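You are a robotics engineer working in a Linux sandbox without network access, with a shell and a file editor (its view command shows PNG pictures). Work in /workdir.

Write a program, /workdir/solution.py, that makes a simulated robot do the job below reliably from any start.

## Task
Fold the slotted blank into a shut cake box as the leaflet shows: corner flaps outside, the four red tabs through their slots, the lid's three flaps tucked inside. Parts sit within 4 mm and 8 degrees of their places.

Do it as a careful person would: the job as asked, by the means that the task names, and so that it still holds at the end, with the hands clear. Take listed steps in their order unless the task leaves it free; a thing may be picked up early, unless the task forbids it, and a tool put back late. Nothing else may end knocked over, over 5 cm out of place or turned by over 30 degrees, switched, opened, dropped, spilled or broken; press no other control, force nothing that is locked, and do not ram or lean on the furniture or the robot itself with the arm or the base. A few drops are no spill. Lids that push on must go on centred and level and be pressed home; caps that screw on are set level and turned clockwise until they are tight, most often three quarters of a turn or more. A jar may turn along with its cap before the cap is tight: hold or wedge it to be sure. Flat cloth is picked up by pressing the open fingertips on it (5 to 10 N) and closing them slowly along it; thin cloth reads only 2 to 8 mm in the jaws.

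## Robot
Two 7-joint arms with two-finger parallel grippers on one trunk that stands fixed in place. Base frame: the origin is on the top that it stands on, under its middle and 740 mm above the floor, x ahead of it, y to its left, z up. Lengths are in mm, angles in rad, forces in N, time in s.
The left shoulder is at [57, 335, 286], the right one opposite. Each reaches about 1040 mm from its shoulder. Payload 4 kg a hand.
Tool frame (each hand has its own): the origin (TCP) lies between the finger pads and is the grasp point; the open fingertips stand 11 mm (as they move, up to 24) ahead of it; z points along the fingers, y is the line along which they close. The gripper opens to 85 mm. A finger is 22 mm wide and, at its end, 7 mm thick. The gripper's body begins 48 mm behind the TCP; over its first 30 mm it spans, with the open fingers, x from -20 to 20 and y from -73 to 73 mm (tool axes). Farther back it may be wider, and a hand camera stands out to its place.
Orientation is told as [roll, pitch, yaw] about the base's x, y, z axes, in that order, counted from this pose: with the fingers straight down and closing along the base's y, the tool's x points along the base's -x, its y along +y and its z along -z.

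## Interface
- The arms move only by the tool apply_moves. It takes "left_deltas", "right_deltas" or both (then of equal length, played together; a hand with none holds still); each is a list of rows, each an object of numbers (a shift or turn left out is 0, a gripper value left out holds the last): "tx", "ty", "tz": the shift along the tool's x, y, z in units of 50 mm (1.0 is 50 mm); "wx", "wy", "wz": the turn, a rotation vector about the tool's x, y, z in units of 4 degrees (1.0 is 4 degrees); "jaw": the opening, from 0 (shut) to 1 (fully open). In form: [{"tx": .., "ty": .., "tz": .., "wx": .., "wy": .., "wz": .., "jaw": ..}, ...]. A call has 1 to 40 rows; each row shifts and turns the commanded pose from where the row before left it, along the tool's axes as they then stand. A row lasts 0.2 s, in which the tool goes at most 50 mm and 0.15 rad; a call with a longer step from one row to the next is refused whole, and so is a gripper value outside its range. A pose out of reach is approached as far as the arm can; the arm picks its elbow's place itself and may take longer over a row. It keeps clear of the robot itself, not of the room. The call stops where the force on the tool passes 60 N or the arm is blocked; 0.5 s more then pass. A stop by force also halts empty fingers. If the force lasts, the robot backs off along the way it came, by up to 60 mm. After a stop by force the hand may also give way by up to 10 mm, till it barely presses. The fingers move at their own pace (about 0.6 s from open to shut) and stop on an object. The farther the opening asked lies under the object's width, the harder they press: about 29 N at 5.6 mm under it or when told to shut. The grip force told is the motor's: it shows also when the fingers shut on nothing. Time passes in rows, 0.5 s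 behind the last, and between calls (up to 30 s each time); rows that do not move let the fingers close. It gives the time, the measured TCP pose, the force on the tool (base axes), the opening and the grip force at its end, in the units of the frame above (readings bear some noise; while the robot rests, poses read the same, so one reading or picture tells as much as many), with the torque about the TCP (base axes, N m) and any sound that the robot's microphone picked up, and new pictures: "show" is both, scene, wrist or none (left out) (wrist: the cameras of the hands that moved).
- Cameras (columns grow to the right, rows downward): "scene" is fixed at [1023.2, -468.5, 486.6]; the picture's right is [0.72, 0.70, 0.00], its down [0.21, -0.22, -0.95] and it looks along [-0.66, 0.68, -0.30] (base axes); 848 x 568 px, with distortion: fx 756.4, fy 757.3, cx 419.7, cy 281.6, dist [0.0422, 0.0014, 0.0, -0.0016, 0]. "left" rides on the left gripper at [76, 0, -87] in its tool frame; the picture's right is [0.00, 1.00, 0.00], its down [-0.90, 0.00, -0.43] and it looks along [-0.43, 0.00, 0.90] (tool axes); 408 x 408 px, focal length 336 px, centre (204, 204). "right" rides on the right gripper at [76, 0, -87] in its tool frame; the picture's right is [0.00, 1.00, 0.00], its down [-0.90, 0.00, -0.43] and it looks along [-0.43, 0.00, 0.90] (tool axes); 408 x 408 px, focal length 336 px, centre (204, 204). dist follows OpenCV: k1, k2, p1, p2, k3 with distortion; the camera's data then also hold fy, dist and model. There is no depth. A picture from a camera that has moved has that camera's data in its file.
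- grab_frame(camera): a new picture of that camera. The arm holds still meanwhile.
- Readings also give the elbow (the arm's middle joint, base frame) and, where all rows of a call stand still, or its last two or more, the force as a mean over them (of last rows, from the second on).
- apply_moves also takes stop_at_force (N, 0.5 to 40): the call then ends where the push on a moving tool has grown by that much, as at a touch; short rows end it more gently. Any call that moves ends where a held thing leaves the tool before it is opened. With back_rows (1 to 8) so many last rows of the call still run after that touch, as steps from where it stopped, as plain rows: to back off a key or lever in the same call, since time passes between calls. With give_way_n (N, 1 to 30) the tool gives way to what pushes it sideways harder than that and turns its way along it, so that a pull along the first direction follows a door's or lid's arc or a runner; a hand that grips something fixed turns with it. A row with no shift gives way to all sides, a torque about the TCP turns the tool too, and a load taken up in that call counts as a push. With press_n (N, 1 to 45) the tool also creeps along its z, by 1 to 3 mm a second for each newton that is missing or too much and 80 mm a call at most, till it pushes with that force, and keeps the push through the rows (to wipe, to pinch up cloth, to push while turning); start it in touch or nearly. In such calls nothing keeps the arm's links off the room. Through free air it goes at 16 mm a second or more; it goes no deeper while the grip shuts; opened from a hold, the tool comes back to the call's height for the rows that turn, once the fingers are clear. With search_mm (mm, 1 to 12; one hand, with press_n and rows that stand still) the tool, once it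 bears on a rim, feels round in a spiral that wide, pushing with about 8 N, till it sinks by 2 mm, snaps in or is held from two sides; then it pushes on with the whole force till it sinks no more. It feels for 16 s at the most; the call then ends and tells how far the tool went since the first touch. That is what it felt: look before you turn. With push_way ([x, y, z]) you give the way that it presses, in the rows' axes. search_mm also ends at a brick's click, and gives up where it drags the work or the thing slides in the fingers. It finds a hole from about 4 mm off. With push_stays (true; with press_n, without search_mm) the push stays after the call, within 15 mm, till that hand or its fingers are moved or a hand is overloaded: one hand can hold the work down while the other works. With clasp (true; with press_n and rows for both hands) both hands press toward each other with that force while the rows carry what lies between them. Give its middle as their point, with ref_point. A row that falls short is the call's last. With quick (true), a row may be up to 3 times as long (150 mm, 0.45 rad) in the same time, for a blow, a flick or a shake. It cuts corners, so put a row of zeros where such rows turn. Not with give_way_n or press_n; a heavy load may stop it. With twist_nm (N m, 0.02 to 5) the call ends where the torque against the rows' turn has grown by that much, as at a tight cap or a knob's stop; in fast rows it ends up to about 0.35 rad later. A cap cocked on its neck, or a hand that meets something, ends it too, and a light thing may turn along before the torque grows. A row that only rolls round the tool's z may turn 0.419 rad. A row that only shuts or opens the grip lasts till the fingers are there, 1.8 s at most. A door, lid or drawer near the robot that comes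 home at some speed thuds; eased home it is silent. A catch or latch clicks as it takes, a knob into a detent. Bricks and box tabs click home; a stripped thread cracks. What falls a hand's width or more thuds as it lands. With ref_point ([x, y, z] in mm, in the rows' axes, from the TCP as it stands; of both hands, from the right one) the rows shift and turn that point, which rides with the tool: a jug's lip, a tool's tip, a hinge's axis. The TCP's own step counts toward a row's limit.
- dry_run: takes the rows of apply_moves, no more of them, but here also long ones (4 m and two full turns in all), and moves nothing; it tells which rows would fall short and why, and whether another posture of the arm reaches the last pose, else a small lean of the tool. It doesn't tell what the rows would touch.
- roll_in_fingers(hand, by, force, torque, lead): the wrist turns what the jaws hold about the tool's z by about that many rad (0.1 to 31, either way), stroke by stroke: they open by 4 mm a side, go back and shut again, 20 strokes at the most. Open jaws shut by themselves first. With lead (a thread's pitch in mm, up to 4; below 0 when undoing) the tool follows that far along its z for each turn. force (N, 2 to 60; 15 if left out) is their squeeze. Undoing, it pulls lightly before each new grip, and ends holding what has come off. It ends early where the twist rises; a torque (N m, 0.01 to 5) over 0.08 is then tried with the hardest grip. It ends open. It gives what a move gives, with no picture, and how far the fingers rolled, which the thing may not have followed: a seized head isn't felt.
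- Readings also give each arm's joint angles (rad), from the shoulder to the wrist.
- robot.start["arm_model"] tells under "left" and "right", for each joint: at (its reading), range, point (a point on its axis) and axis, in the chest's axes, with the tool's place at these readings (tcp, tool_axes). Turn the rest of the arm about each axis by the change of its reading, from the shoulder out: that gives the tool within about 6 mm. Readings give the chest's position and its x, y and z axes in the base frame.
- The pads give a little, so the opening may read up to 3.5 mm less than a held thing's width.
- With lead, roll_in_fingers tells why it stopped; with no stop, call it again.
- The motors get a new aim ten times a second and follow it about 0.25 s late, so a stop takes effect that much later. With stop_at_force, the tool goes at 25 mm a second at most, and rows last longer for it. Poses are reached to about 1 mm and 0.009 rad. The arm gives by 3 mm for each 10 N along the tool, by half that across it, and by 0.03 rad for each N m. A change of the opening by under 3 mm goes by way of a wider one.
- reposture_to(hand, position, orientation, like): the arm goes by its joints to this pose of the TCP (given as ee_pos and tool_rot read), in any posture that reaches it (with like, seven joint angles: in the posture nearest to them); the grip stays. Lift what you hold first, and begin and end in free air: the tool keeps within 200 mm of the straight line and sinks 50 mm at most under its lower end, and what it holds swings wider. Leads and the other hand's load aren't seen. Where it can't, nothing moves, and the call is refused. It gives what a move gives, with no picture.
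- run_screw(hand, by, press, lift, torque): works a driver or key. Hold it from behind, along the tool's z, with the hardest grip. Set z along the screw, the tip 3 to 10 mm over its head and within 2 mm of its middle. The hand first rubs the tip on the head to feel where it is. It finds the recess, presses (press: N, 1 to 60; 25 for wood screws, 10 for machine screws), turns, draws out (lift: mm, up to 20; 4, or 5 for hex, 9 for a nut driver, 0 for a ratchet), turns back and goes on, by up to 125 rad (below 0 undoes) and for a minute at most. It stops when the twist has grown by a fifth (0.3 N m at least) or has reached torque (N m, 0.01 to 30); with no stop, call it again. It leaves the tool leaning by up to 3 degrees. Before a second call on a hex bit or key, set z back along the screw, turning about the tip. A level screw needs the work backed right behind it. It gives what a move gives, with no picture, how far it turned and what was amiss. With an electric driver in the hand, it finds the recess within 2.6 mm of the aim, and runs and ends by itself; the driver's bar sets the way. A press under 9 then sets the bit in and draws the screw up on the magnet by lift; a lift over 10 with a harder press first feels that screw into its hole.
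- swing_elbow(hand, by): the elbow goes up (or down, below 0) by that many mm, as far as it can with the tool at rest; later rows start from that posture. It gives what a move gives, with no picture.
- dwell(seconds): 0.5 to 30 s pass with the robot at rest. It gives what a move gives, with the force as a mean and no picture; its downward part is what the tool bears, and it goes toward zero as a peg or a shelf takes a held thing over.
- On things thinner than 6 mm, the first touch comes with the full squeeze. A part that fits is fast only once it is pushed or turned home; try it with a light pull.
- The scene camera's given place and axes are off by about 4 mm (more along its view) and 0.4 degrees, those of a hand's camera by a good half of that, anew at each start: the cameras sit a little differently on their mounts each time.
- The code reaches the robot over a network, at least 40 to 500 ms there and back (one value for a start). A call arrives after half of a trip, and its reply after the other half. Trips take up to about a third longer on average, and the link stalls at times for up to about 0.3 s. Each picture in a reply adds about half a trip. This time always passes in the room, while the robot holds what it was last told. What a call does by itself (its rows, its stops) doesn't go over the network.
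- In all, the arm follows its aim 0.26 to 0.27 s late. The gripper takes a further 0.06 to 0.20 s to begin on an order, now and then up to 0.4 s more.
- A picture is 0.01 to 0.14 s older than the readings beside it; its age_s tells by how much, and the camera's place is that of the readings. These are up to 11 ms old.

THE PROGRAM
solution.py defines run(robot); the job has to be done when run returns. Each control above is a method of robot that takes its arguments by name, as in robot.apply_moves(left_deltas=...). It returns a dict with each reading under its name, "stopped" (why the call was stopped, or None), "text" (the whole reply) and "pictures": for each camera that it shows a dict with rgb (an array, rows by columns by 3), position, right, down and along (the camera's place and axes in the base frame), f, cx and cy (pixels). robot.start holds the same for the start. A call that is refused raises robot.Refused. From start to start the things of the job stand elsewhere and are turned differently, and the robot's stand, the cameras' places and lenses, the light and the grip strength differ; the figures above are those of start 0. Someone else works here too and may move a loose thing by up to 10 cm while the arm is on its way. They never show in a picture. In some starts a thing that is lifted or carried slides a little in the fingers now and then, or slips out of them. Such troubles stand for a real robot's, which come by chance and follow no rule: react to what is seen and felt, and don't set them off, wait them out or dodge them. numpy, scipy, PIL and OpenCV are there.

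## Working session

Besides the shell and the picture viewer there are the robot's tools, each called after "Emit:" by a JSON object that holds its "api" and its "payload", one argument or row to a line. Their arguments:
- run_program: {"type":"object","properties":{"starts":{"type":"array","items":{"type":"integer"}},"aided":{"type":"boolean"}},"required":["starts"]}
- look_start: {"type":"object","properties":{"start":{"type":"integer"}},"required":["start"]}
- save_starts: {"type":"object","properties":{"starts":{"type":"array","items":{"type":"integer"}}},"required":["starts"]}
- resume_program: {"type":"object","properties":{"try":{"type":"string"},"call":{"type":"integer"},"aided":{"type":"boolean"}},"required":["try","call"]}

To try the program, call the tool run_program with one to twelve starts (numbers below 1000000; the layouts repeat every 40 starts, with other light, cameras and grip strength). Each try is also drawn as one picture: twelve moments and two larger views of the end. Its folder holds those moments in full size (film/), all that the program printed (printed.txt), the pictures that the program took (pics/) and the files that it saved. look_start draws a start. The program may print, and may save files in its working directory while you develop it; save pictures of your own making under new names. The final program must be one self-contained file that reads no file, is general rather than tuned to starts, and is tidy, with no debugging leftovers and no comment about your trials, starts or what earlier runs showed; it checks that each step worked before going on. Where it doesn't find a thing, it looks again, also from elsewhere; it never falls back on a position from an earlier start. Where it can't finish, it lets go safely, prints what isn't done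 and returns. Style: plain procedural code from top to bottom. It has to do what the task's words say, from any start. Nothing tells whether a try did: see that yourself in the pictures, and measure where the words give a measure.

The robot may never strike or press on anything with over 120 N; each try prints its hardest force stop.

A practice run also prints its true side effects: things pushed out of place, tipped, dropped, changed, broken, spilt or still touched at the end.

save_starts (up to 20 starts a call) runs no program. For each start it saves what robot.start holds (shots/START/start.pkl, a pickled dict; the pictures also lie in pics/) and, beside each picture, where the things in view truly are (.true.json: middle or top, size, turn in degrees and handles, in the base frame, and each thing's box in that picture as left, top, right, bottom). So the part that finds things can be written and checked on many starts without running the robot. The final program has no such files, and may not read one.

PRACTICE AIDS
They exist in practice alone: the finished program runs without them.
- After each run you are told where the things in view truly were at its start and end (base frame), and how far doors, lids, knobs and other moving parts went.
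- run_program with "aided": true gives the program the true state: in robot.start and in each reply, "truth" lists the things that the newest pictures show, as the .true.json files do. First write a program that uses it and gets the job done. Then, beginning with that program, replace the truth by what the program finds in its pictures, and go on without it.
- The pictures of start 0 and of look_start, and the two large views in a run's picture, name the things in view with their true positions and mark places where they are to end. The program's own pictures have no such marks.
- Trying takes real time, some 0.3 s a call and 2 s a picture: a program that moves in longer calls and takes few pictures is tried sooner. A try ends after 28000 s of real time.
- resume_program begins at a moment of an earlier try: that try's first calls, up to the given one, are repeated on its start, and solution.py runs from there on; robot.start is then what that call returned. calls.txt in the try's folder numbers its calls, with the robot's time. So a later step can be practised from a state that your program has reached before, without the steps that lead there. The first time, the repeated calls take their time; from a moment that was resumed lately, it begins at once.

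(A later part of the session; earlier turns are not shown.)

Emit:
{"api": "run_program", "payload": {
  "starts": [0,1,14,28,33],
  "aided": true
}}

```text
start 0: the program ran to its end; ended at 819 s after 342 calls; force stops 0; side effects: none; picture: runs/032_start0/film.png
truly, at the start (base frame, mm): sturdy cake box middle [117.0, 182.0, 1.0], turned -19.0 degrees; sturdy cake box right wall middle [213.0, 148.0, 9.0], turned to 14.0 degrees (shut 90.0, open 0.0); sturdy cake box front right corner flap middle [167.0, 67.0, 10.0], turned to 10.0 degrees (shut 90.0, open 0.0); sturdy cake box back right corner flap middle [227.0, 242.0, 3.0], turned to 10.0 degrees (shut 90.0, open 0.0); sturdy cake box tuck flap middle [201.0, 425.0, 4.0], turned to 16.0 degrees (shut 90.0, open 0.0); sturdy cake box right dust flap middle [261.0, 331.0, 6.0], turned to 14.0 degrees (shut 90.0, open 0.0); sturdy cake box front wall middle [86.0, 94.0, 8.0], turned to 12.0 degrees (shut 90.0, open 0.0)
truly, at the end (base frame, mm): sturdy cake box middle [198.0, 132.0, 62.0], turned 162.0 degrees; sturdy cake box front left corner flap middle [255.0, 79.0, 108.0], turned to 89.1 degrees (shut 90.0, open 0.0); sturdy cake box front wall middle [187.0, 100.0, 122.0], turned to 90.5 degrees (shut 90.0, open 0.0); sturdy cake box left wall middle [253.0, 78.0, 61.0], turned to 89.9 degrees (shut 90.0, open 0.0); sturdy cake box back left tab middle [254.0, 94.0, 31.0], turned to 88.3 degrees (shut 84.0, open 0.0); sturdy cake box right wall middle [125.0, 120.0, 61.0], turned to 96.3 degrees (shut 90.0, open 0.0); sturdy cake box back left corner flap middle [255.0, 80.0, 15.0], turned to 89.5 degrees (shut 90.0, open 0.0); sturdy cake box back wall middle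 [187.0, 101.0, 1.0], turned to 90.5 degrees (shut 90.0, open 0.0); sturdy cake box left dust flap middle [241.0, -15.0, 6.0], turned to 14.0 degrees (shut 90.0, open 0.0); sturdy cake box tuck flap middle [137.0, -54.0, 4.0], turned to 16.0 degrees (shut 90.0, open 0.0); sturdy cake box lid middle [158.0, 12.0, 1.0], turned to 0.2 degrees (shut 90.0, open 0.0)
truly, parts that move: sturdy cake box right wall turns from 90 (shut) to 0 (open) degrees: 14 at the start, 14 to 172 on the way, 96.3 at the end; sturdy cake box front right corner flap turns from 90 (shut) to 0 (open) degrees: 10 at the start, -0.6 to 91.6 on the way, 90.9 at the end; sturdy cake box back right corner flap turns from 90 (shut) to 0 (open) degrees: 10 at the start, 5.4 to 97.2 on the way, 50.1 at the end; sturdy cake box tuck flap turns from 90 (shut) to 0 (open) degrees: 16 at the start, 16 to 16 on the way, 16 at the end; sturdy cake box right dust flap turns from 90 (shut) to 0 (open) degrees: 14 at the start, 14 to 14 on the way, 14 at the end; sturdy cake box front wall turns from 90 (shut) to 0 (open) degrees: 12 at the start, 8.5 to 90.5 on the way, 90.5 at the end; sturdy cake box lid turns from 90 (shut) to 0 (open) degrees: -0 at the start, -0.3 to 0.3 on the way, 0.2 at the end; sturdy cake box back wall turns from 90 (shut) to 0 (open) degrees: -0 at the start, -0 to 90.6 on the way, 90.5 at the end
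Not done: repeated tries did not fold: back right corner flap
342  819 end

start 1: the program ran to its end; ended at 9 s after 1 calls; force stops 0; side effects: none; picture: runs/032_start1/film.png
truly, at the start (base frame, mm): sturdy cake box middle [237.0, -346.0, 1.0], turned -128.0 degrees; green staff t-shirt middle [399.0, 176.0, 44.0], its own corners (two of the hem, then the upper outer ends) [[338.0, 104.0, 4.0], [393.0, 197.0, 2.0], [433.0, 28.0, 12.0], [308.0, 170.0, 1.0]], the middle of its top edge [500.0, 232.0, 5.0], 12% lying open; sturdy cake box tuck flap middle [439.0, -506.0, 4.0], turned to 16.0 degrees (shut 90.0, open 0.0); sturdy cake box lid middle [385.0, -463.0, 1.0], turned to -0.0 degrees (shut 90.0, open 0.0); sturdy cake box right dust flap middle [331.0, -531.0, 6.0], turned to 14.0 degrees (shut 90.0, open 0.0); sturdy cake box left dust flap middle [439.0, -395.0, 6.0], turned to 14.0 degrees (shut 90.0, open 0.0); sturdy cake box back wall middle [312.0, -405.0, 1.0], turned to -0.0 degrees (shut 90.0, open 0.0); sturdy cake box back right corner flap middle [258.0, -470.0, 3.0], turned to 10.0 degrees (shut 90.0, open 0.0); sturdy cake box back right tab middle [235.0, -479.0, 8.0], turned to 16.0 degrees (shut 84.0, open 0.0); sturdy cake box back left corner flap middle [363.0, -337.0, 3.0], turned to 10.0 degrees (shut 90.0, open 0.0); sturdy cake box back left tab middle [366.0, -313.0, 8.0], turned to 16.0 degrees (shut 84.0, open 0.0); sturdy cake box right wall middle [174.0, -426.0, 9.0], turned to 14.0 degrees (shut 90.0, open 0.0); cake box leaflet middle [625.0, -225.0, 133.0], turned -44.0 degrees; sturdy cake box left wall middle [301.0, -266.0, 9.0], turned to 14.0 degrees (shut 90.0, open 0.0)
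truly, at the end (base frame, mm): sturdy cake box middle [237.0, -346.0, 1.0], turned -128.0 degrees; sturdy cake box tuck flap middle [439.0, -506.0, 4.0], turned to 16.0 degrees (shut 90.0, open 0.0); sturdy cake box lid middle [385.0, -463.0, 1.0], turned to -0.0 degrees (shut 90.0, open 0.0); sturdy cake box right dust flap middle [331.0, -531.0, 6.0], turned to 14.0 degrees (shut 90.0, open 0.0); sturdy cake box left dust flap middle [439.0, -395.0, 6.0], turned to 14.0 degrees (shut 90.0, open 0.0); sturdy cake box back wall middle [312.0, -405.0, 1.0], turned to -0.0 degrees (shut 90.0, open 0.0); sturdy cake box back right corner flap middle [258.0, -470.0, 3.0], turned to 10.0 degrees (shut 90.0, open 0.0); sturdy cake box back right tab middle [235.0, -479.0, 8.0], turned to 16.0 degrees (shut 84.0, open 0.0); sturdy cake box back left corner flap middle [363.0, -337.0, 3.0], turned to 10.0 degrees (shut 90.0, open 0.0); sturdy cake box back left tab middle [366.0, -313.0, 8.0], turned to 16.0 degrees (shut 84.0, open 0.0); green staff t-shirt middle [399.0, 176.0, 44.0], its own corners (two of the hem, then the upper outer ends) [[338.0, 104.0, 4.0], [393.0, 197.0, 2.0], [433.0, 28.0, 12.0], [308.0, 170.0, 1.0]], the middle of its top edge [500.0, 232.0, 5.0], 12% lying open; sturdy cake box right wall middle [174.0, -426.0, 9.0], turned to 14.0 degrees (shut 90.0, open 0.0); cake box leaflet middle [625.0, -225.0, 133.0], turned -44.0 degrees; sturdy cake box left wall middle [301.0, -266.0, 9.0], turned to 14.0 degrees (shut 90.0, open 0.0)
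truly, parts that move: sturdy cake box tuck flap turns from 90 (shut) to 0 (open) degrees: 16 at the start, 16 to 16 on the way, 16 at the end; sturdy cake box lid turns from 90 (shut) to 0 (open) degrees: -0 at the start, -0 to -0 on the way, -0 at the end; sturdy cake box right dust flap turns from 90 (shut) to 0 (open) degrees: 14 at the start, 14 to 14 on the way, 14 at the end; sturdy cake box left dust flap turns from 90 (shut) to 0 (open) degrees: 14 at the start, 14 to 14 on the way, 14 at the end; sturdy cake box back wall turns from 90 (shut) to 0 (open) degrees: -0 at the start, -0 to -0 on the way, -0 at the end; sturdy cake box back right corner flap turns from 90 (shut) to 0 (open) degrees: 10 at the start, 10 to 10 on the way, 10 at the end; sturdy cake box back right tab turns from 84 (shut) to 0 (open) degrees: 16 at the start, 16 to 16 on the way, 16 at the end; sturdy cake box back left corner flap turns from 90 (shut) to 0 (open) degrees: 10 at the start, 10 to 10 on the way, 10 at the end
Not done: the left hand was stopped: stopped in row 16 (left hand): the arm was blocked (upper arm on something outside); the commanded pose is now the measured one
  1    9 end

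start 14: the program ran to its end; ended at 859 s after 292 calls; force stops 0; side effects: none; picture: runs/032_start14/film.png
truly, at the start (base frame, mm): sturdy cake box middle [53.0, 130.0, 1.0], turned 175.0 degrees; sturdy cake box back left tab middle [151.0, 40.0, 8.0], turned to 16.0 degrees (shut 84.0, open 0.0); sturdy cake box left wall middle [155.0, 121.0, 9.0], turned to 14.0 degrees (shut 90.0, open 0.0); sturdy cake box back left corner flap middle [129.0, 29.0, 3.0], turned to 10.0 degrees (shut 90.0, open 0.0); sturdy cake box front left tab middle [165.0, 198.0, 12.0], turned to 16.0 degrees (shut 84.0, open 0.0); sturdy cake box left dust flap middle [122.0, -65.0, 6.0], turned to 14.0 degrees (shut 90.0, open 0.0); sturdy cake box front left corner flap middle [146.0, 214.0, 10.0], turned to 10.0 degrees (shut 90.0, open 0.0)
truly, at the end (base frame, mm): sturdy cake box middle [121.0, -197.0, 62.0], turned 179.0 degrees; sturdy cake box front left corner flap middle [191.0, -231.0, 108.0], turned to 90.3 degrees (shut 90.0, open 0.0); sturdy cake box front wall middle [120.0, -231.0, 122.0], turned to 90.5 degrees (shut 90.0, open 0.0); sturdy cake box left wall middle [189.0, -233.0, 61.0], turned to 89.9 degrees (shut 90.0, open 0.0); sturdy cake box back left tab middle [185.0, -217.0, 31.0], turned to 88.2 degrees (shut 84.0, open 0.0); sturdy cake box back left corner flap middle [191.0, -230.0, 15.0], turned to 90.6 degrees (shut 90.0, open 0.0); sturdy cake box left dust flap middle [205.0, -326.0, 6.0], turned to 14.0 degrees (shut 90.0, open 0.0); sturdy cake box back wall middle [120.0, -230.0, 1.0], turned to 90.5 degrees (shut 90.0, open 0.0); sturdy cake box lid middle [118.0, -324.0, 1.0], turned to 0.1 degrees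 (shut 90.0, open 0.0); sturdy cake box tuck flap middle [116.0, -393.0, 4.0], turned to 16.0 degrees (shut 90.0, open 0.0); sturdy cake box back right tab middle [33.0, -214.0, 27.0], turned to 84.7 degrees (shut 84.0, open 0.0); sturdy cake box back right corner flap middle [40.0, -227.0, 11.0], turned to 47.0 degrees (shut 90.0, open 0.0); sturdy cake box right dust flap middle [31.0, -322.0, 6.0], turned to 14.0 degrees (shut 90.0, open 0.0)
truly, parts that move: sturdy cake box back left tab turns from 84 (shut) to 0 (open) degrees: 16 at the start, 16 to 171.9 on the way, 88.2 at the end; sturdy cake box left wall turns from 90 (shut) to 0 (open) degrees: 14 at the start, 14 to 170.9 on the way, 89.9 at the end; sturdy cake box back left corner flap turns from 90 (shut) to 0 (open) degrees: 10 at the start, 5.3 to 100.1 on the way, 90.6 at the end; sturdy cake box front left tab turns from 84 (shut) to 0 (open) degrees: 16 at the start, 16 to 155 on the way, 79 at the end; sturdy cake box left dust flap turns from 90 (shut) to 0 (open) degrees: 14 at the start, 14 to 14 on the way, 14 at the end; sturdy cake box front left corner flap turns from 90 (shut) to 0 (open) degrees: 10 at the start, 8.2 to 90.8 on the way, 90.3 at the end; sturdy cake box front wall turns from 90 (shut) to 0 (open) degrees: 12 at the start, 8.4 to 90.5 on the way, 90.5 at the end; sturdy cake box back wall turns from 90 (shut) to 0 (open) degrees: -0 at the start, -0.3 to 90.6 on the way, 90.5 at the end
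 32   97 TROUBLE no clear way for the left hand
286  828 TROUBLE no place for the next fold can be reached
287  828 TROUBLE no place for the next fold can be reached
288  828 TROUBLE no place for the next fold can be reached
289  828 TROUBLE no place for the next fold can be reached
290  828 TROUBLE no place for the next fold can be reached
291  828 TROUBLE no place for the next fold can be reached
Not done: repeated tries did not fold: back right corner flap
292  828 end

start 28: the program ran to its end; ended at 922 s after 350 calls; force stops 0; side effects: none; picture: runs/032_start28/film.png
truly, at the start (base frame, mm): sturdy cake box middle [8.0, -147.0, 1.0], turned -29.0 degrees; cake box leaflet middle [302.0, -343.0, 133.0], turned -91.0 degrees; green staff t-shirt middle [457.0, 93.0, 44.0], its own corners (two of the hem, then the upper outer ends) [[363.0, 85.0, 4.0], [467.0, 112.0, 2.0], [376.0, -36.0, 12.0], [388.0, 152.0, 1.0]], the middle of its top edge [567.0, 61.0, 5.0], 12% lying open; sturdy cake box right dust flap middle [175.0, -25.0, 6.0], turned to 14.0 degrees (shut 90.0, open 0.0)
truly, at the end (base frame, mm): sturdy cake box middle [109.0, 114.0, 45.0], turned 33.0 degrees; sturdy cake box front wall middle [119.0, 100.0, 112.0], turned to 90.5 degrees (shut 90.0, open 0.0); sturdy cake box left wall middle [38.0, 97.0, 69.0], turned to 90.0 degrees (shut 90.0, open 0.0); sturdy cake box right wall middle [153.0, 173.0, 69.0], turned to 90.2 degrees (shut 90.0, open 0.0); sturdy cake box front left corner flap middle [55.0, 68.0, 101.0], turned to 90.3 degrees (shut 90.0, open 0.0); sturdy cake box front right corner flap middle [173.0, 146.0, 101.0], turned to 90.1 degrees (shut 90.0, open 0.0); sturdy cake box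 back wall middle [68.0, 177.0, 1.0], turned to 46.5 degrees (shut 90.0, open 0.0); sturdy cake box back left tab middle [2.0, 117.0, 29.0], turned to 60.5 degrees (shut 84.0, open 0.0); sturdy cake box back right tab middle [152.0, 216.0, 29.0], turned to 27.3 degrees (shut 84.0, open 0.0); sturdy cake box back left corner flap middle [2.0, 133.0, 12.0], turned to 50.6 degrees (shut 90.0, open 0.0); sturdy cake box back right corner flap middle [135.0, 220.0, 12.0], turned to 49.7 degrees (shut 90.0, open 0.0); sturdy cake box lid middle [16.0, 256.0, 1.0], turned to 0.0 degrees (shut 90.0, open 0.0); sturdy cake box left dust flap middle [-56.0, 208.0, 6.0], turned to 14.0 degrees (shut 90.0, open 0.0); sturdy cake box right dust flap middle [89.0, 304.0, 6.0], turned to 14.0 degrees (shut 90.0, open 0.0); sturdy cake box tuck flap middle [-22.0, 314.0, 4.0], turned to 16.0 degrees (shut 90.0, open 0.0); green staff t-shirt middle [457.0, 93.0, 44.0], its own corners (two of the hem, then the upper outer ends) [[363.0, 85.0, 4.0], [467.0, 112.0, 2.0], [376.0, -36.0, 12.0], [388.0, 152.0, 1.0]], the middle of its top edge [567.0, 61.0, 5.0], 12% lying open
truly, parts that move: sturdy cake box right dust flap turns from 90 (shut) to 0 (open) degrees: 14 at the start, 14 to 14 on the way, 14 at the end; sturdy cake box tuck flap turns from 90 (shut) to 0 (open) degrees: 16 at the start, 16 to 16 on the way, 16 at the end; sturdy cake box back right tab turns from 84 (shut) to 0 (open) degrees: 16 at the start, -0.8 to 162.4 on the way, 27.3 at the end; sturdy cake box right wall turns from 90 (shut) to 0 (open) degrees: 14 at the start, 14 to 171.7 on the way, 90.2 at the end; sturdy cake box back right corner flap turns from 90 (shut) to 0 (open) degrees: 10 at the start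, 4.5 to 94.1 on the way, 49.7 at the end; sturdy cake box front right tab turns from 84 (shut) to 0 (open) degrees: 16 at the start, 16 to 172 on the way, 89.1 at the end; sturdy cake box front right corner flap turns from 90 (shut) to 0 (open) degrees: 10 at the start, -1.2 to 90.7 on the way, 90.1 at the end; sturdy cake box lid turns from 90 (shut) to 0 (open) degrees: -0 at the start, -0.1 to 0.2 on the way, 0 at the end
262  730 TROUBLE the right hand found nothing to press on
273  753 TROUBLE the right hand found nothing to press on
284  775 TROUBLE the right hand found nothing to press on
295  798 TROUBLE the right hand found nothing to press on
306  822 TROUBLE the right hand found nothing to press on
317  846 TROUBLE the right hand found nothing to press on
328  872 TROUBLE the right hand found nothing to press on
339  897 TROUBLE the right hand found nothing to press on
350  922 TROUBLE the right hand found nothing to press on
Not done: the right hand found nothing to press on
350  922 end

start 33: the program ran to its end; ended at 973 s after 356 calls; force stops 0; side effects: none; picture: runs/032_start33/film.png
truly, at the start (base frame, mm): sturdy cake box middle [198.0, -57.0, 1.0], turned 163.0 degrees; cake box leaflet middle [474.0, -238.0, 133.0], turned -82.0 degrees; sturdy cake box front left tab middle [323.0, -13.0, 12.0], turned to 16.0 degrees (shut 84.0, open 0.0); sturdy cake box front left corner flap middle [307.0, 6.0, 10.0], turned to 10.0 degrees (shut 90.0, open 0.0); green staff t-shirt middle [607.0, 243.0, 44.0], its own corners (two of the hem, then the upper outer ends) [[513.0, 235.0, 4.0], [617.0, 262.0, 2.0], [526.0, 114.0, 12.0], [538.0, 302.0, 1.0]], the middle of its top edge [717.0, 211.0, 5.0], 12% lying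 open; sturdy cake box left wall middle [296.0, -87.0, 9.0], turned to 14.0 degrees (shut 90.0, open 0.0); sturdy cake box front wall middle [226.0, 32.0, 8.0], turned to 12.0 degrees (shut 90.0, open 0.0); sturdy cake box back left tab middle [275.0, -165.0, 8.0], turned to 16.0 degrees (shut 84.0, open 0.0); sturdy cake box left dust flap middle [225.0, -262.0, 6.0], turned to 14.0 degrees (shut 90.0, open 0.0); sturdy cake box back left corner flap middle [252.0, -171.0, 3.0], turned to 10.0 degrees (shut 90.0, open 0.0); sturdy cake box front right corner flap middle [145.0, 56.0, 10.0], turned to 10.0 degrees (shut 90.0, open 0.0); sturdy cake box front right tab middle [121.0, 50.0, 12.0], turned to 16.0 degrees (shut 84.0, open 0.0); sturdy cake box lid middle [142.0, -236.0, 1.0], turned to -0.0 degrees (shut 90.0, open 0.0); sturdy cake box tuck flap middle [122.0, -303.0, 4.0], turned to 16.0 degrees (shut 90.0, open 0.0); sturdy cake box back wall middle [170.0, -147.0, 1.0], turned to -0.0 degrees (shut 90.0, open 0.0); sturdy cake box right wall middle [101.0, -26.0, 9.0], turned to 14.0 degrees (shut 90.0, open 0.0)
truly, at the end (base frame, mm): sturdy cake box middle [264.0, -246.0, 1.0], turned 54.0 degrees; sturdy cake box right dust flap middle [272.0, -170.0, 128.0], turned to 90.9 degrees (shut 90.0, open 0.0); sturdy cake box front right corner flap middle [343.0, -217.0, 33.0], turned to 90.8 degrees (shut 90.0, open 0.0); sturdy cake box right wall middle [303.0, -192.0, 35.0], turned to 93.2 degrees (shut 90.0, open 0.0); sturdy cake box front right tab middle [327.0, -212.0, 20.0], turned to 89.9 degrees (shut 84.0, open 0.0); sturdy cake box front wall middle [313.0, -282.0, 34.0], turned to 90.4 degrees (shut 90.0, open 0.0); sturdy cake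 box back right corner flap middle [267.0, -162.0, 33.0], turned to 91.1 degrees (shut 90.0, open 0.0); sturdy cake box lid middle [216.0, -211.0, 128.0], turned to 0.7 degrees (shut 90.0, open 0.0); sturdy cake box tuck flap middle [225.0, -218.0, 189.0], turned to 83.1 degrees (shut 90.0, open 0.0); cake box leaflet middle [474.0, -238.0, 133.0], turned -82.0 degrees; sturdy cake box back wall middle [215.0, -210.0, 34.0], turned to 90.4 degrees (shut 90.0, open 0.0); sturdy cake box left dust flap middle [194.0, -277.0, 128.0], turned to 91.0 degrees (shut 90.0, open 0.0); green staff t-shirt middle [607.0, 243.0, 44.0], its own corners (two of the hem, then the upper outer ends) [[513.0, 235.0, 4.0], [617.0, 262.0, 2.0], [526.0, 114.0, 12.0], [538.0, 302.0, 1.0]], the middle of its top edge [717.0, 211.0, 5.0], 12% lying open
truly, parts that move: sturdy cake box front left tab turns from 84 (shut) to 0 (open) degrees: 16 at the start, 16 to 143.6 on the way, 74.1 at the end; sturdy cake box front left corner flap turns from 90 (shut) to 0 (open) degrees: 10 at the start, -1.5 to 90.8 on the way, 88.8 at the end; sturdy cake box left wall turns from 90 (shut) to 0 (open) degrees: 14 at the start, 14 to 170.9 on the way, 90.1 at the end; sturdy cake box front wall turns from 90 (shut) to 0 (open) degrees: 12 at the start, 6.8 to 90.5 on the way, 90.4 at the end; sturdy cake box back left tab turns from 84 (shut) to 0 (open) degrees: 16 at the start, 16 to 171.8 on the way, 88.3 at the end; sturdy cake box left dust flap turns from 90 (shut) to 0 (open) degrees: 14 at the start, 14 to 162.7 on the way, 91 at the end; sturdy cake box back left corner flap turns from 90 (shut) to 0 (open) degrees: 10 at the start, 5 to 95.2 on the way, 89.1 at the end; sturdy cake box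 front right corner flap turns from 90 (shut) to 0 (open) degrees: 10 at the start, -0.9 to 91.6 on the way, 90.8 at the end
355  970 TROUBLE the right hand was stopped: stopped in row 32 (right hand): the arm was blocked (upper arm on something outside); the commanded pose is now the measured one
Not done: the right hand was stopped: stopped in row 8 (right hand): the arm was blocked (upper arm on something outside); the commanded pose is now the measured one
356  973 end
```

```bash
cd /workdir/runs; for s in 0 33; do echo == $s; grep -v "aim \|calib\|resync" 032_start$s/log.txt | cut -c1-150 | awk '{printf "%s\n",$0}' | sed 's/  */ /g' | grep -v " way .* base\| way .* back wall\| way .* front wall \[" | head -90; done
```

```text
== 0
 34 95 side_wall_job right wall left 1.03
 43 122 way left 0 20 0 1 F [ 1. -1. 1.]
 45 126 inspect left moved [-0. 1.6 -0.1 -0. ] {'rw': 96.8}
 51 135 side_wall_job left wall right 0.68
 61 168 way right -38 0 0 1 F [-0. -2. 0.]
 63 172 inspect right moved [-0.1 -0. 0. 0. ] {'lw': 96.6}
 68 184 tab_job front right tab right 1.06
 76 205 way right 0 -16 1 F [-1. 1. -0.]
 78 208 inspect right moved [0. 0.1 0. 0. ] {'frcf': 5.6, 'frt': 89.9, 'fw': 10.1}
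 83 220 carry right pinch [117. 184. -19.] -> [ 142. 134. -139.]
 86 241 way right left wall -20 0 -1 F [ 0. -1. -1.]
 90 252 stock scene moved [-0.4 1.5 -0.3 0. ] {'lw': 90.0}
 90 252 tab_job back left tab left 1.40
 98 270 way left 0 0 1 F [ 1. -2. 1.]
100 272 inspect left moved [ 0. 1. -0. 0.] {'blcf': 7.7, 'blt': 88.5}
106 282 tab_job front left tab left 1.15
114 298 way left 0 32 1 F [-1. 2. 1.]
116 301 inspect left moved [0.4 0.5 0. 0.1] {'flcf': 4.8, 'flt': 89.8}
122 311 tab_job back right tab right 0.86
129 330 way right -10 32 -1 F [ 0. 1. -1.]
131 333 inspect right moved [ 0. 0. -0. 0.] {'brcf': 6.6}
136 345 loosen_flap_job back right corner flap right 1.34
143 364 way right 36 -8 32 -1 F [ 1. -0. -1.]
145 368 inspect right moved [0.1 0.1 0.1 0. ] {'brcf': 50.0, 'brt': 31.0}
150 375 loosen_flap_job back left corner flap right 1.31
157 399 way right 36 6 32 1 F [-0. -0. 0.]
159 403 inspect right moved [-0.4 0.1 -0.1 0.1] {'blcf': 48.4}
164 415 front_corner_job front right corner flap right 1.19
173 446 heard: click
174 447 way right 0 12 1 F [ 7. -4. 1.]
176 449 inspect right moved [ 0.7 -0.6 0.2 0. ] {'frcf': 91.6}
181 461 carry left pinch [ 142. 137. -139.] -> [ 217. 187. -199.]
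184 478 way left left wall -20 -18 1 F [-0. -1. -0.]
187 486 front_corner_job front left corner flap left 1.28
196 513 heard: click
201 517 way left 0 12 1 F [-6. -8. 0.]
203 519 inspect left moved [-3.8 -0.1 1.4 0.1] {}
208 530 back_corner_job back left corner flap right 1.29
213 540 way right lid [-38. 226. -2.] [ 0. 0. -1.] F [-1. 2. 22.]
219 558 way left -35 10 -16 1 F [ 2. 5. 15.]
224 570 heard: click
228 573 way right 36 32 16 1 F [-7. 0. -0.]
235 585 back_corner_job back right corner flap right 0.80
247 612 way right 36 24 0 1 F [ 8. -0. 0.]
249 614 inspect right moved [ 2.1 -0.8 0.2 0.6] {'brcf': 50.1, 'brt': 24.1}
252 623 inspect left moved [-2.2 1.3 -0. 0.5] {}
254 628 back_corner_job back right corner flap right 0.94
262 652 way right 36 24 0 1 F [ 7. 1. -1.]
264 654 inspect right moved [ 1.1 -0.6 -0. 0.6] {'brcf': 50.1, 'frcf': 53.5}
269 668 front_corner_job front right corner flap right 1.45
276 692 heard: click
279 694 way right 15 0 1 F [ 7. -0. 1.]
281 697 inspect right moved [ 0.4 -0.1 -0.1 0.6] {'frcf': 91.6}
286 710 back_corner_job back right corner flap right 1.02
298 732 way right 36 24 0 1 F [ 7. 0. -0.]
300 735 inspect right moved [ 2.4 -1.3 0.1 0.5] {'brcf': 50.1}
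305 745 back_corner_job back right corner flap right 1.37
317 767 way right 36 24 0 1 F [ 7. 1. -1.]
319 770 inspect right moved [ 2.7 -1. 0.1 0.6] {'brcf': 50.1}
322 778 inspect left moved [-3.2 1.6 0. 0.5] {}
324 780 back_corner_job back right corner flap right 1.07
335 804 way right 36 24 0 1 F [ 7. 0. -1.]
337 807 inspect right moved [ 0.8 -0.2 0.1 0.7] {'brcf': 50.1}
342 819 end
== 33
 4 24 reposture right [-0.02 -0. -0.02 0. 0. -0. -0.01]
 32 100 side_wall_job left wall right 0.95
 41 130 way right 38 0 0 -1 F [-0. -0. 1.]
 43 134 inspect right moved [ 0. -0.1 -0.2 -0. ] {'lw': 96.4}
 48 146 carry left pinch [199. -57. 162.] -> [299. 118. 117.]
 51 164 way left left wall -20 0 1 F [ 1. -1. 1.]
 54 175 stock scene moved [ 2.4 0.2 -0.1 -0. ] {'lw': 90.1}
 54 175 side_wall_job right wall right 1.30
 63 211 way right 38 0 32 -1 F [-0. 1. 1.]
 65 216 inspect right moved [ 0.5 -0.5 -0.1 -0. ] {'rw': 96.2}
 70 230 tab_job back left tab right 1.44
 78 252 way right 0 0 1 F [1. 0. 1.]
 80 255 inspect right moved [ 0.1 -0.2 -0.2 -0. ] {'blcf': 7.3, 'blt': 88.6}
 85 265 tab_job front right tab left 1.43
 94 287 way left 0 0 1 F [-1. 1. 0.]
 96 290 inspect left moved [ 0.8 0.7 -0.2 -0.2] {'frcf': 5.1, 'frt': 90.3, 'fw': 9.8}
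101 302 tab_job back right tab left 1.39
109 323 way left 0 -32 1 F [-0. 0. 1.]
111 326 inspect left moved [0.5 0.5 0.1 0. ] {'brcf': 8.7, 'brt': 86.3}
116 338 tab_job front left tab right 0.70
124 357 way right 0 0 -1 F [-8. -4. 1.]
126 360 inspect right moved [-1.6 1.9 2. -0. ] {'flcf': 7.9, 'flt': 67.4, 'fw': 11.1}
131 370 tab_job front left tab right 1.29
138 389 way right 0 0 -1 F [-8. -2. 3.]
140 393 inspect right moved [-0.7 1.9 1.4 -0. ] {'flcf': 6.7, 'flt': 74.4, 'fw': 12.2}
145 403 loosen_flap_job back left corner flap right 1.42
153 427 way right 36 0 16 -1 F [-0. 1. 1.]
155 431 inspect right moved [ 0.9 0.1 -0.4 -0. ] {'blcf': 49.3}
160 441 loosen_flap_job back right corner flap right 1.43
168 464 way right 36 0 16 1 F [1. 0. 1.]
170 468 inspect right moved [ 0.9 -0.5 0.1 -0. ] {'brcf': 49.3, 'brt': 67.2}
175 478 front_corner_job front right corner flap left 1.35
185 513 heard: click
187 515 way left 0 0 -1 F [ 7. -3. 0.]
189 518 inspect left moved [0.2 0.9 0.1 0.1] {'frcf': 91.5}
194 530 front_corner_job front left corner flap left 1.36
202 553 heard: click
208 560 way left 0 0 1 F [-6. -3. 1.]
210 563 inspect left moved [-2.2 3.2 1.3 0. ] {}
213 568 inspect right moved [ 0. -3.2 -0.2 0. ] {}
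215 572 back_corner_job back left corner flap right 1.26
220 585 way right lid [-38. 190. -2.] [ 0. 0. -1.] F [-3. 3. 23.]
225 602 way left 35 10 0 1 F [ 0. 1. 13.]
230 619 heard: click
231 620 way right 36 32 0 -1 F [-8. 2. 2.]
238 633 carry left pinch [305. 125. 121.] -> [380. 100. 121.]
241 653 way left left wall 15 42 -1 F [ 1. -1. -0.]
244 661 back_corner_job back right corner flap right 1.27
251 686 heard: click
255 690 way right 36 24 32 1 F [ 7. -1. -2.]
257 693 inspect right moved [1.3 0.1 0.9 0.5] {'brcf': 91.5}
262 708 lid_flap_job tuck flap right 1.16
270 740 way right -35 -8 0 1 F [-0. 1. 2.]
272 744 inspect right moved [0.8 0.4 0.3 0.5] {'tf': 83.3}
277 758 lid_flap_job left dust flap left 1.13
287 789 way left 62 -10 16 1 F [-2. -1. 0.]
289 794 inspect left moved [ 0.4 0.1 -0.3 0.3] {'brcf': 51.1, 'frcf': 53.5, 'ldf': 91.4}
294 805 front_corner_job front right corner flap right 1.39
301 824 heard: click
304 827 way right 15 16 1 F [ 6. -2. 0.]
306 830 inspect right moved [-0.6 -0.2 0.4 0.5] {'frcf': 91.5}
311 841 back_corner_job back right corner flap right 1.40
318 862 heard: click
322 866 way right 36 24 32 1 F [ 7. -1. -1.]
324 869 inspect right moved [ 1.2 -1.1 0.9 0.5] {'brcf': 91.5}
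327 878 inspect left moved [-1.9 3.3 0.2 0.5] {}
329 880 lid_flap_job right dust flap right 0.83
337 911 way right 62 0 16 1 F [ 0. -1. 1.]
339 916 inspect right moved [ 0.1 -0.2 0.1 0.4] {'rdf': 91.2}
344 926 carry left pinch [379. 104. 124.] -> [ 229. -271. 19.]
347 939 way left right dust flap 62 -10 -1 F [ 1. 1. -0.]
351 953 stock scene moved [2.2 1.1 0.6 0.4] {}
351 953 set_down_job 35 left 0.93
355 970 TROUBLE the right hand was stopped: stopped in row 32 (right hand): the arm was blocked (upper arm on something outside); the commanded pose 
356 973 end
```

```bash
cd /workdir; ls; ls src; wc -l src/*.py
```

```text
mk.sh
pics
runs
shots
solution.py
src
start0
work
a_geo.py
b_arm.py
c_room.py
d_move.py
dev_fake.py
dev_log.py
dev_room.py
dev_truth.py
e_ways.py
f1.txt
f_jobs.py
g_plan.py
h_look.py
i_run.py
mk.py
t_load.py
t_plan.py
t_tip.py
x1.py
x_bench.py
  139 src/a_geo.py
  134 src/b_arm.py
   54 src/c_room.py
  178 src/d_move.py
   61 src/dev_fake.py
   65 src/dev_log.py
   12 src/dev_room.py
   90 src/dev_truth.py
  253 src/e_ways.py
  126 src/f_jobs.py
  225 src/g_plan.py
   21 src/h_look.py
  156 src/i_run.py
   15 src/mk.py
   10 src/t_load.py
   15 src/t_plan.py
   24 src/t_tip.py
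   57 src/x1.py
   36 src/x_bench.py
 1671 total
```

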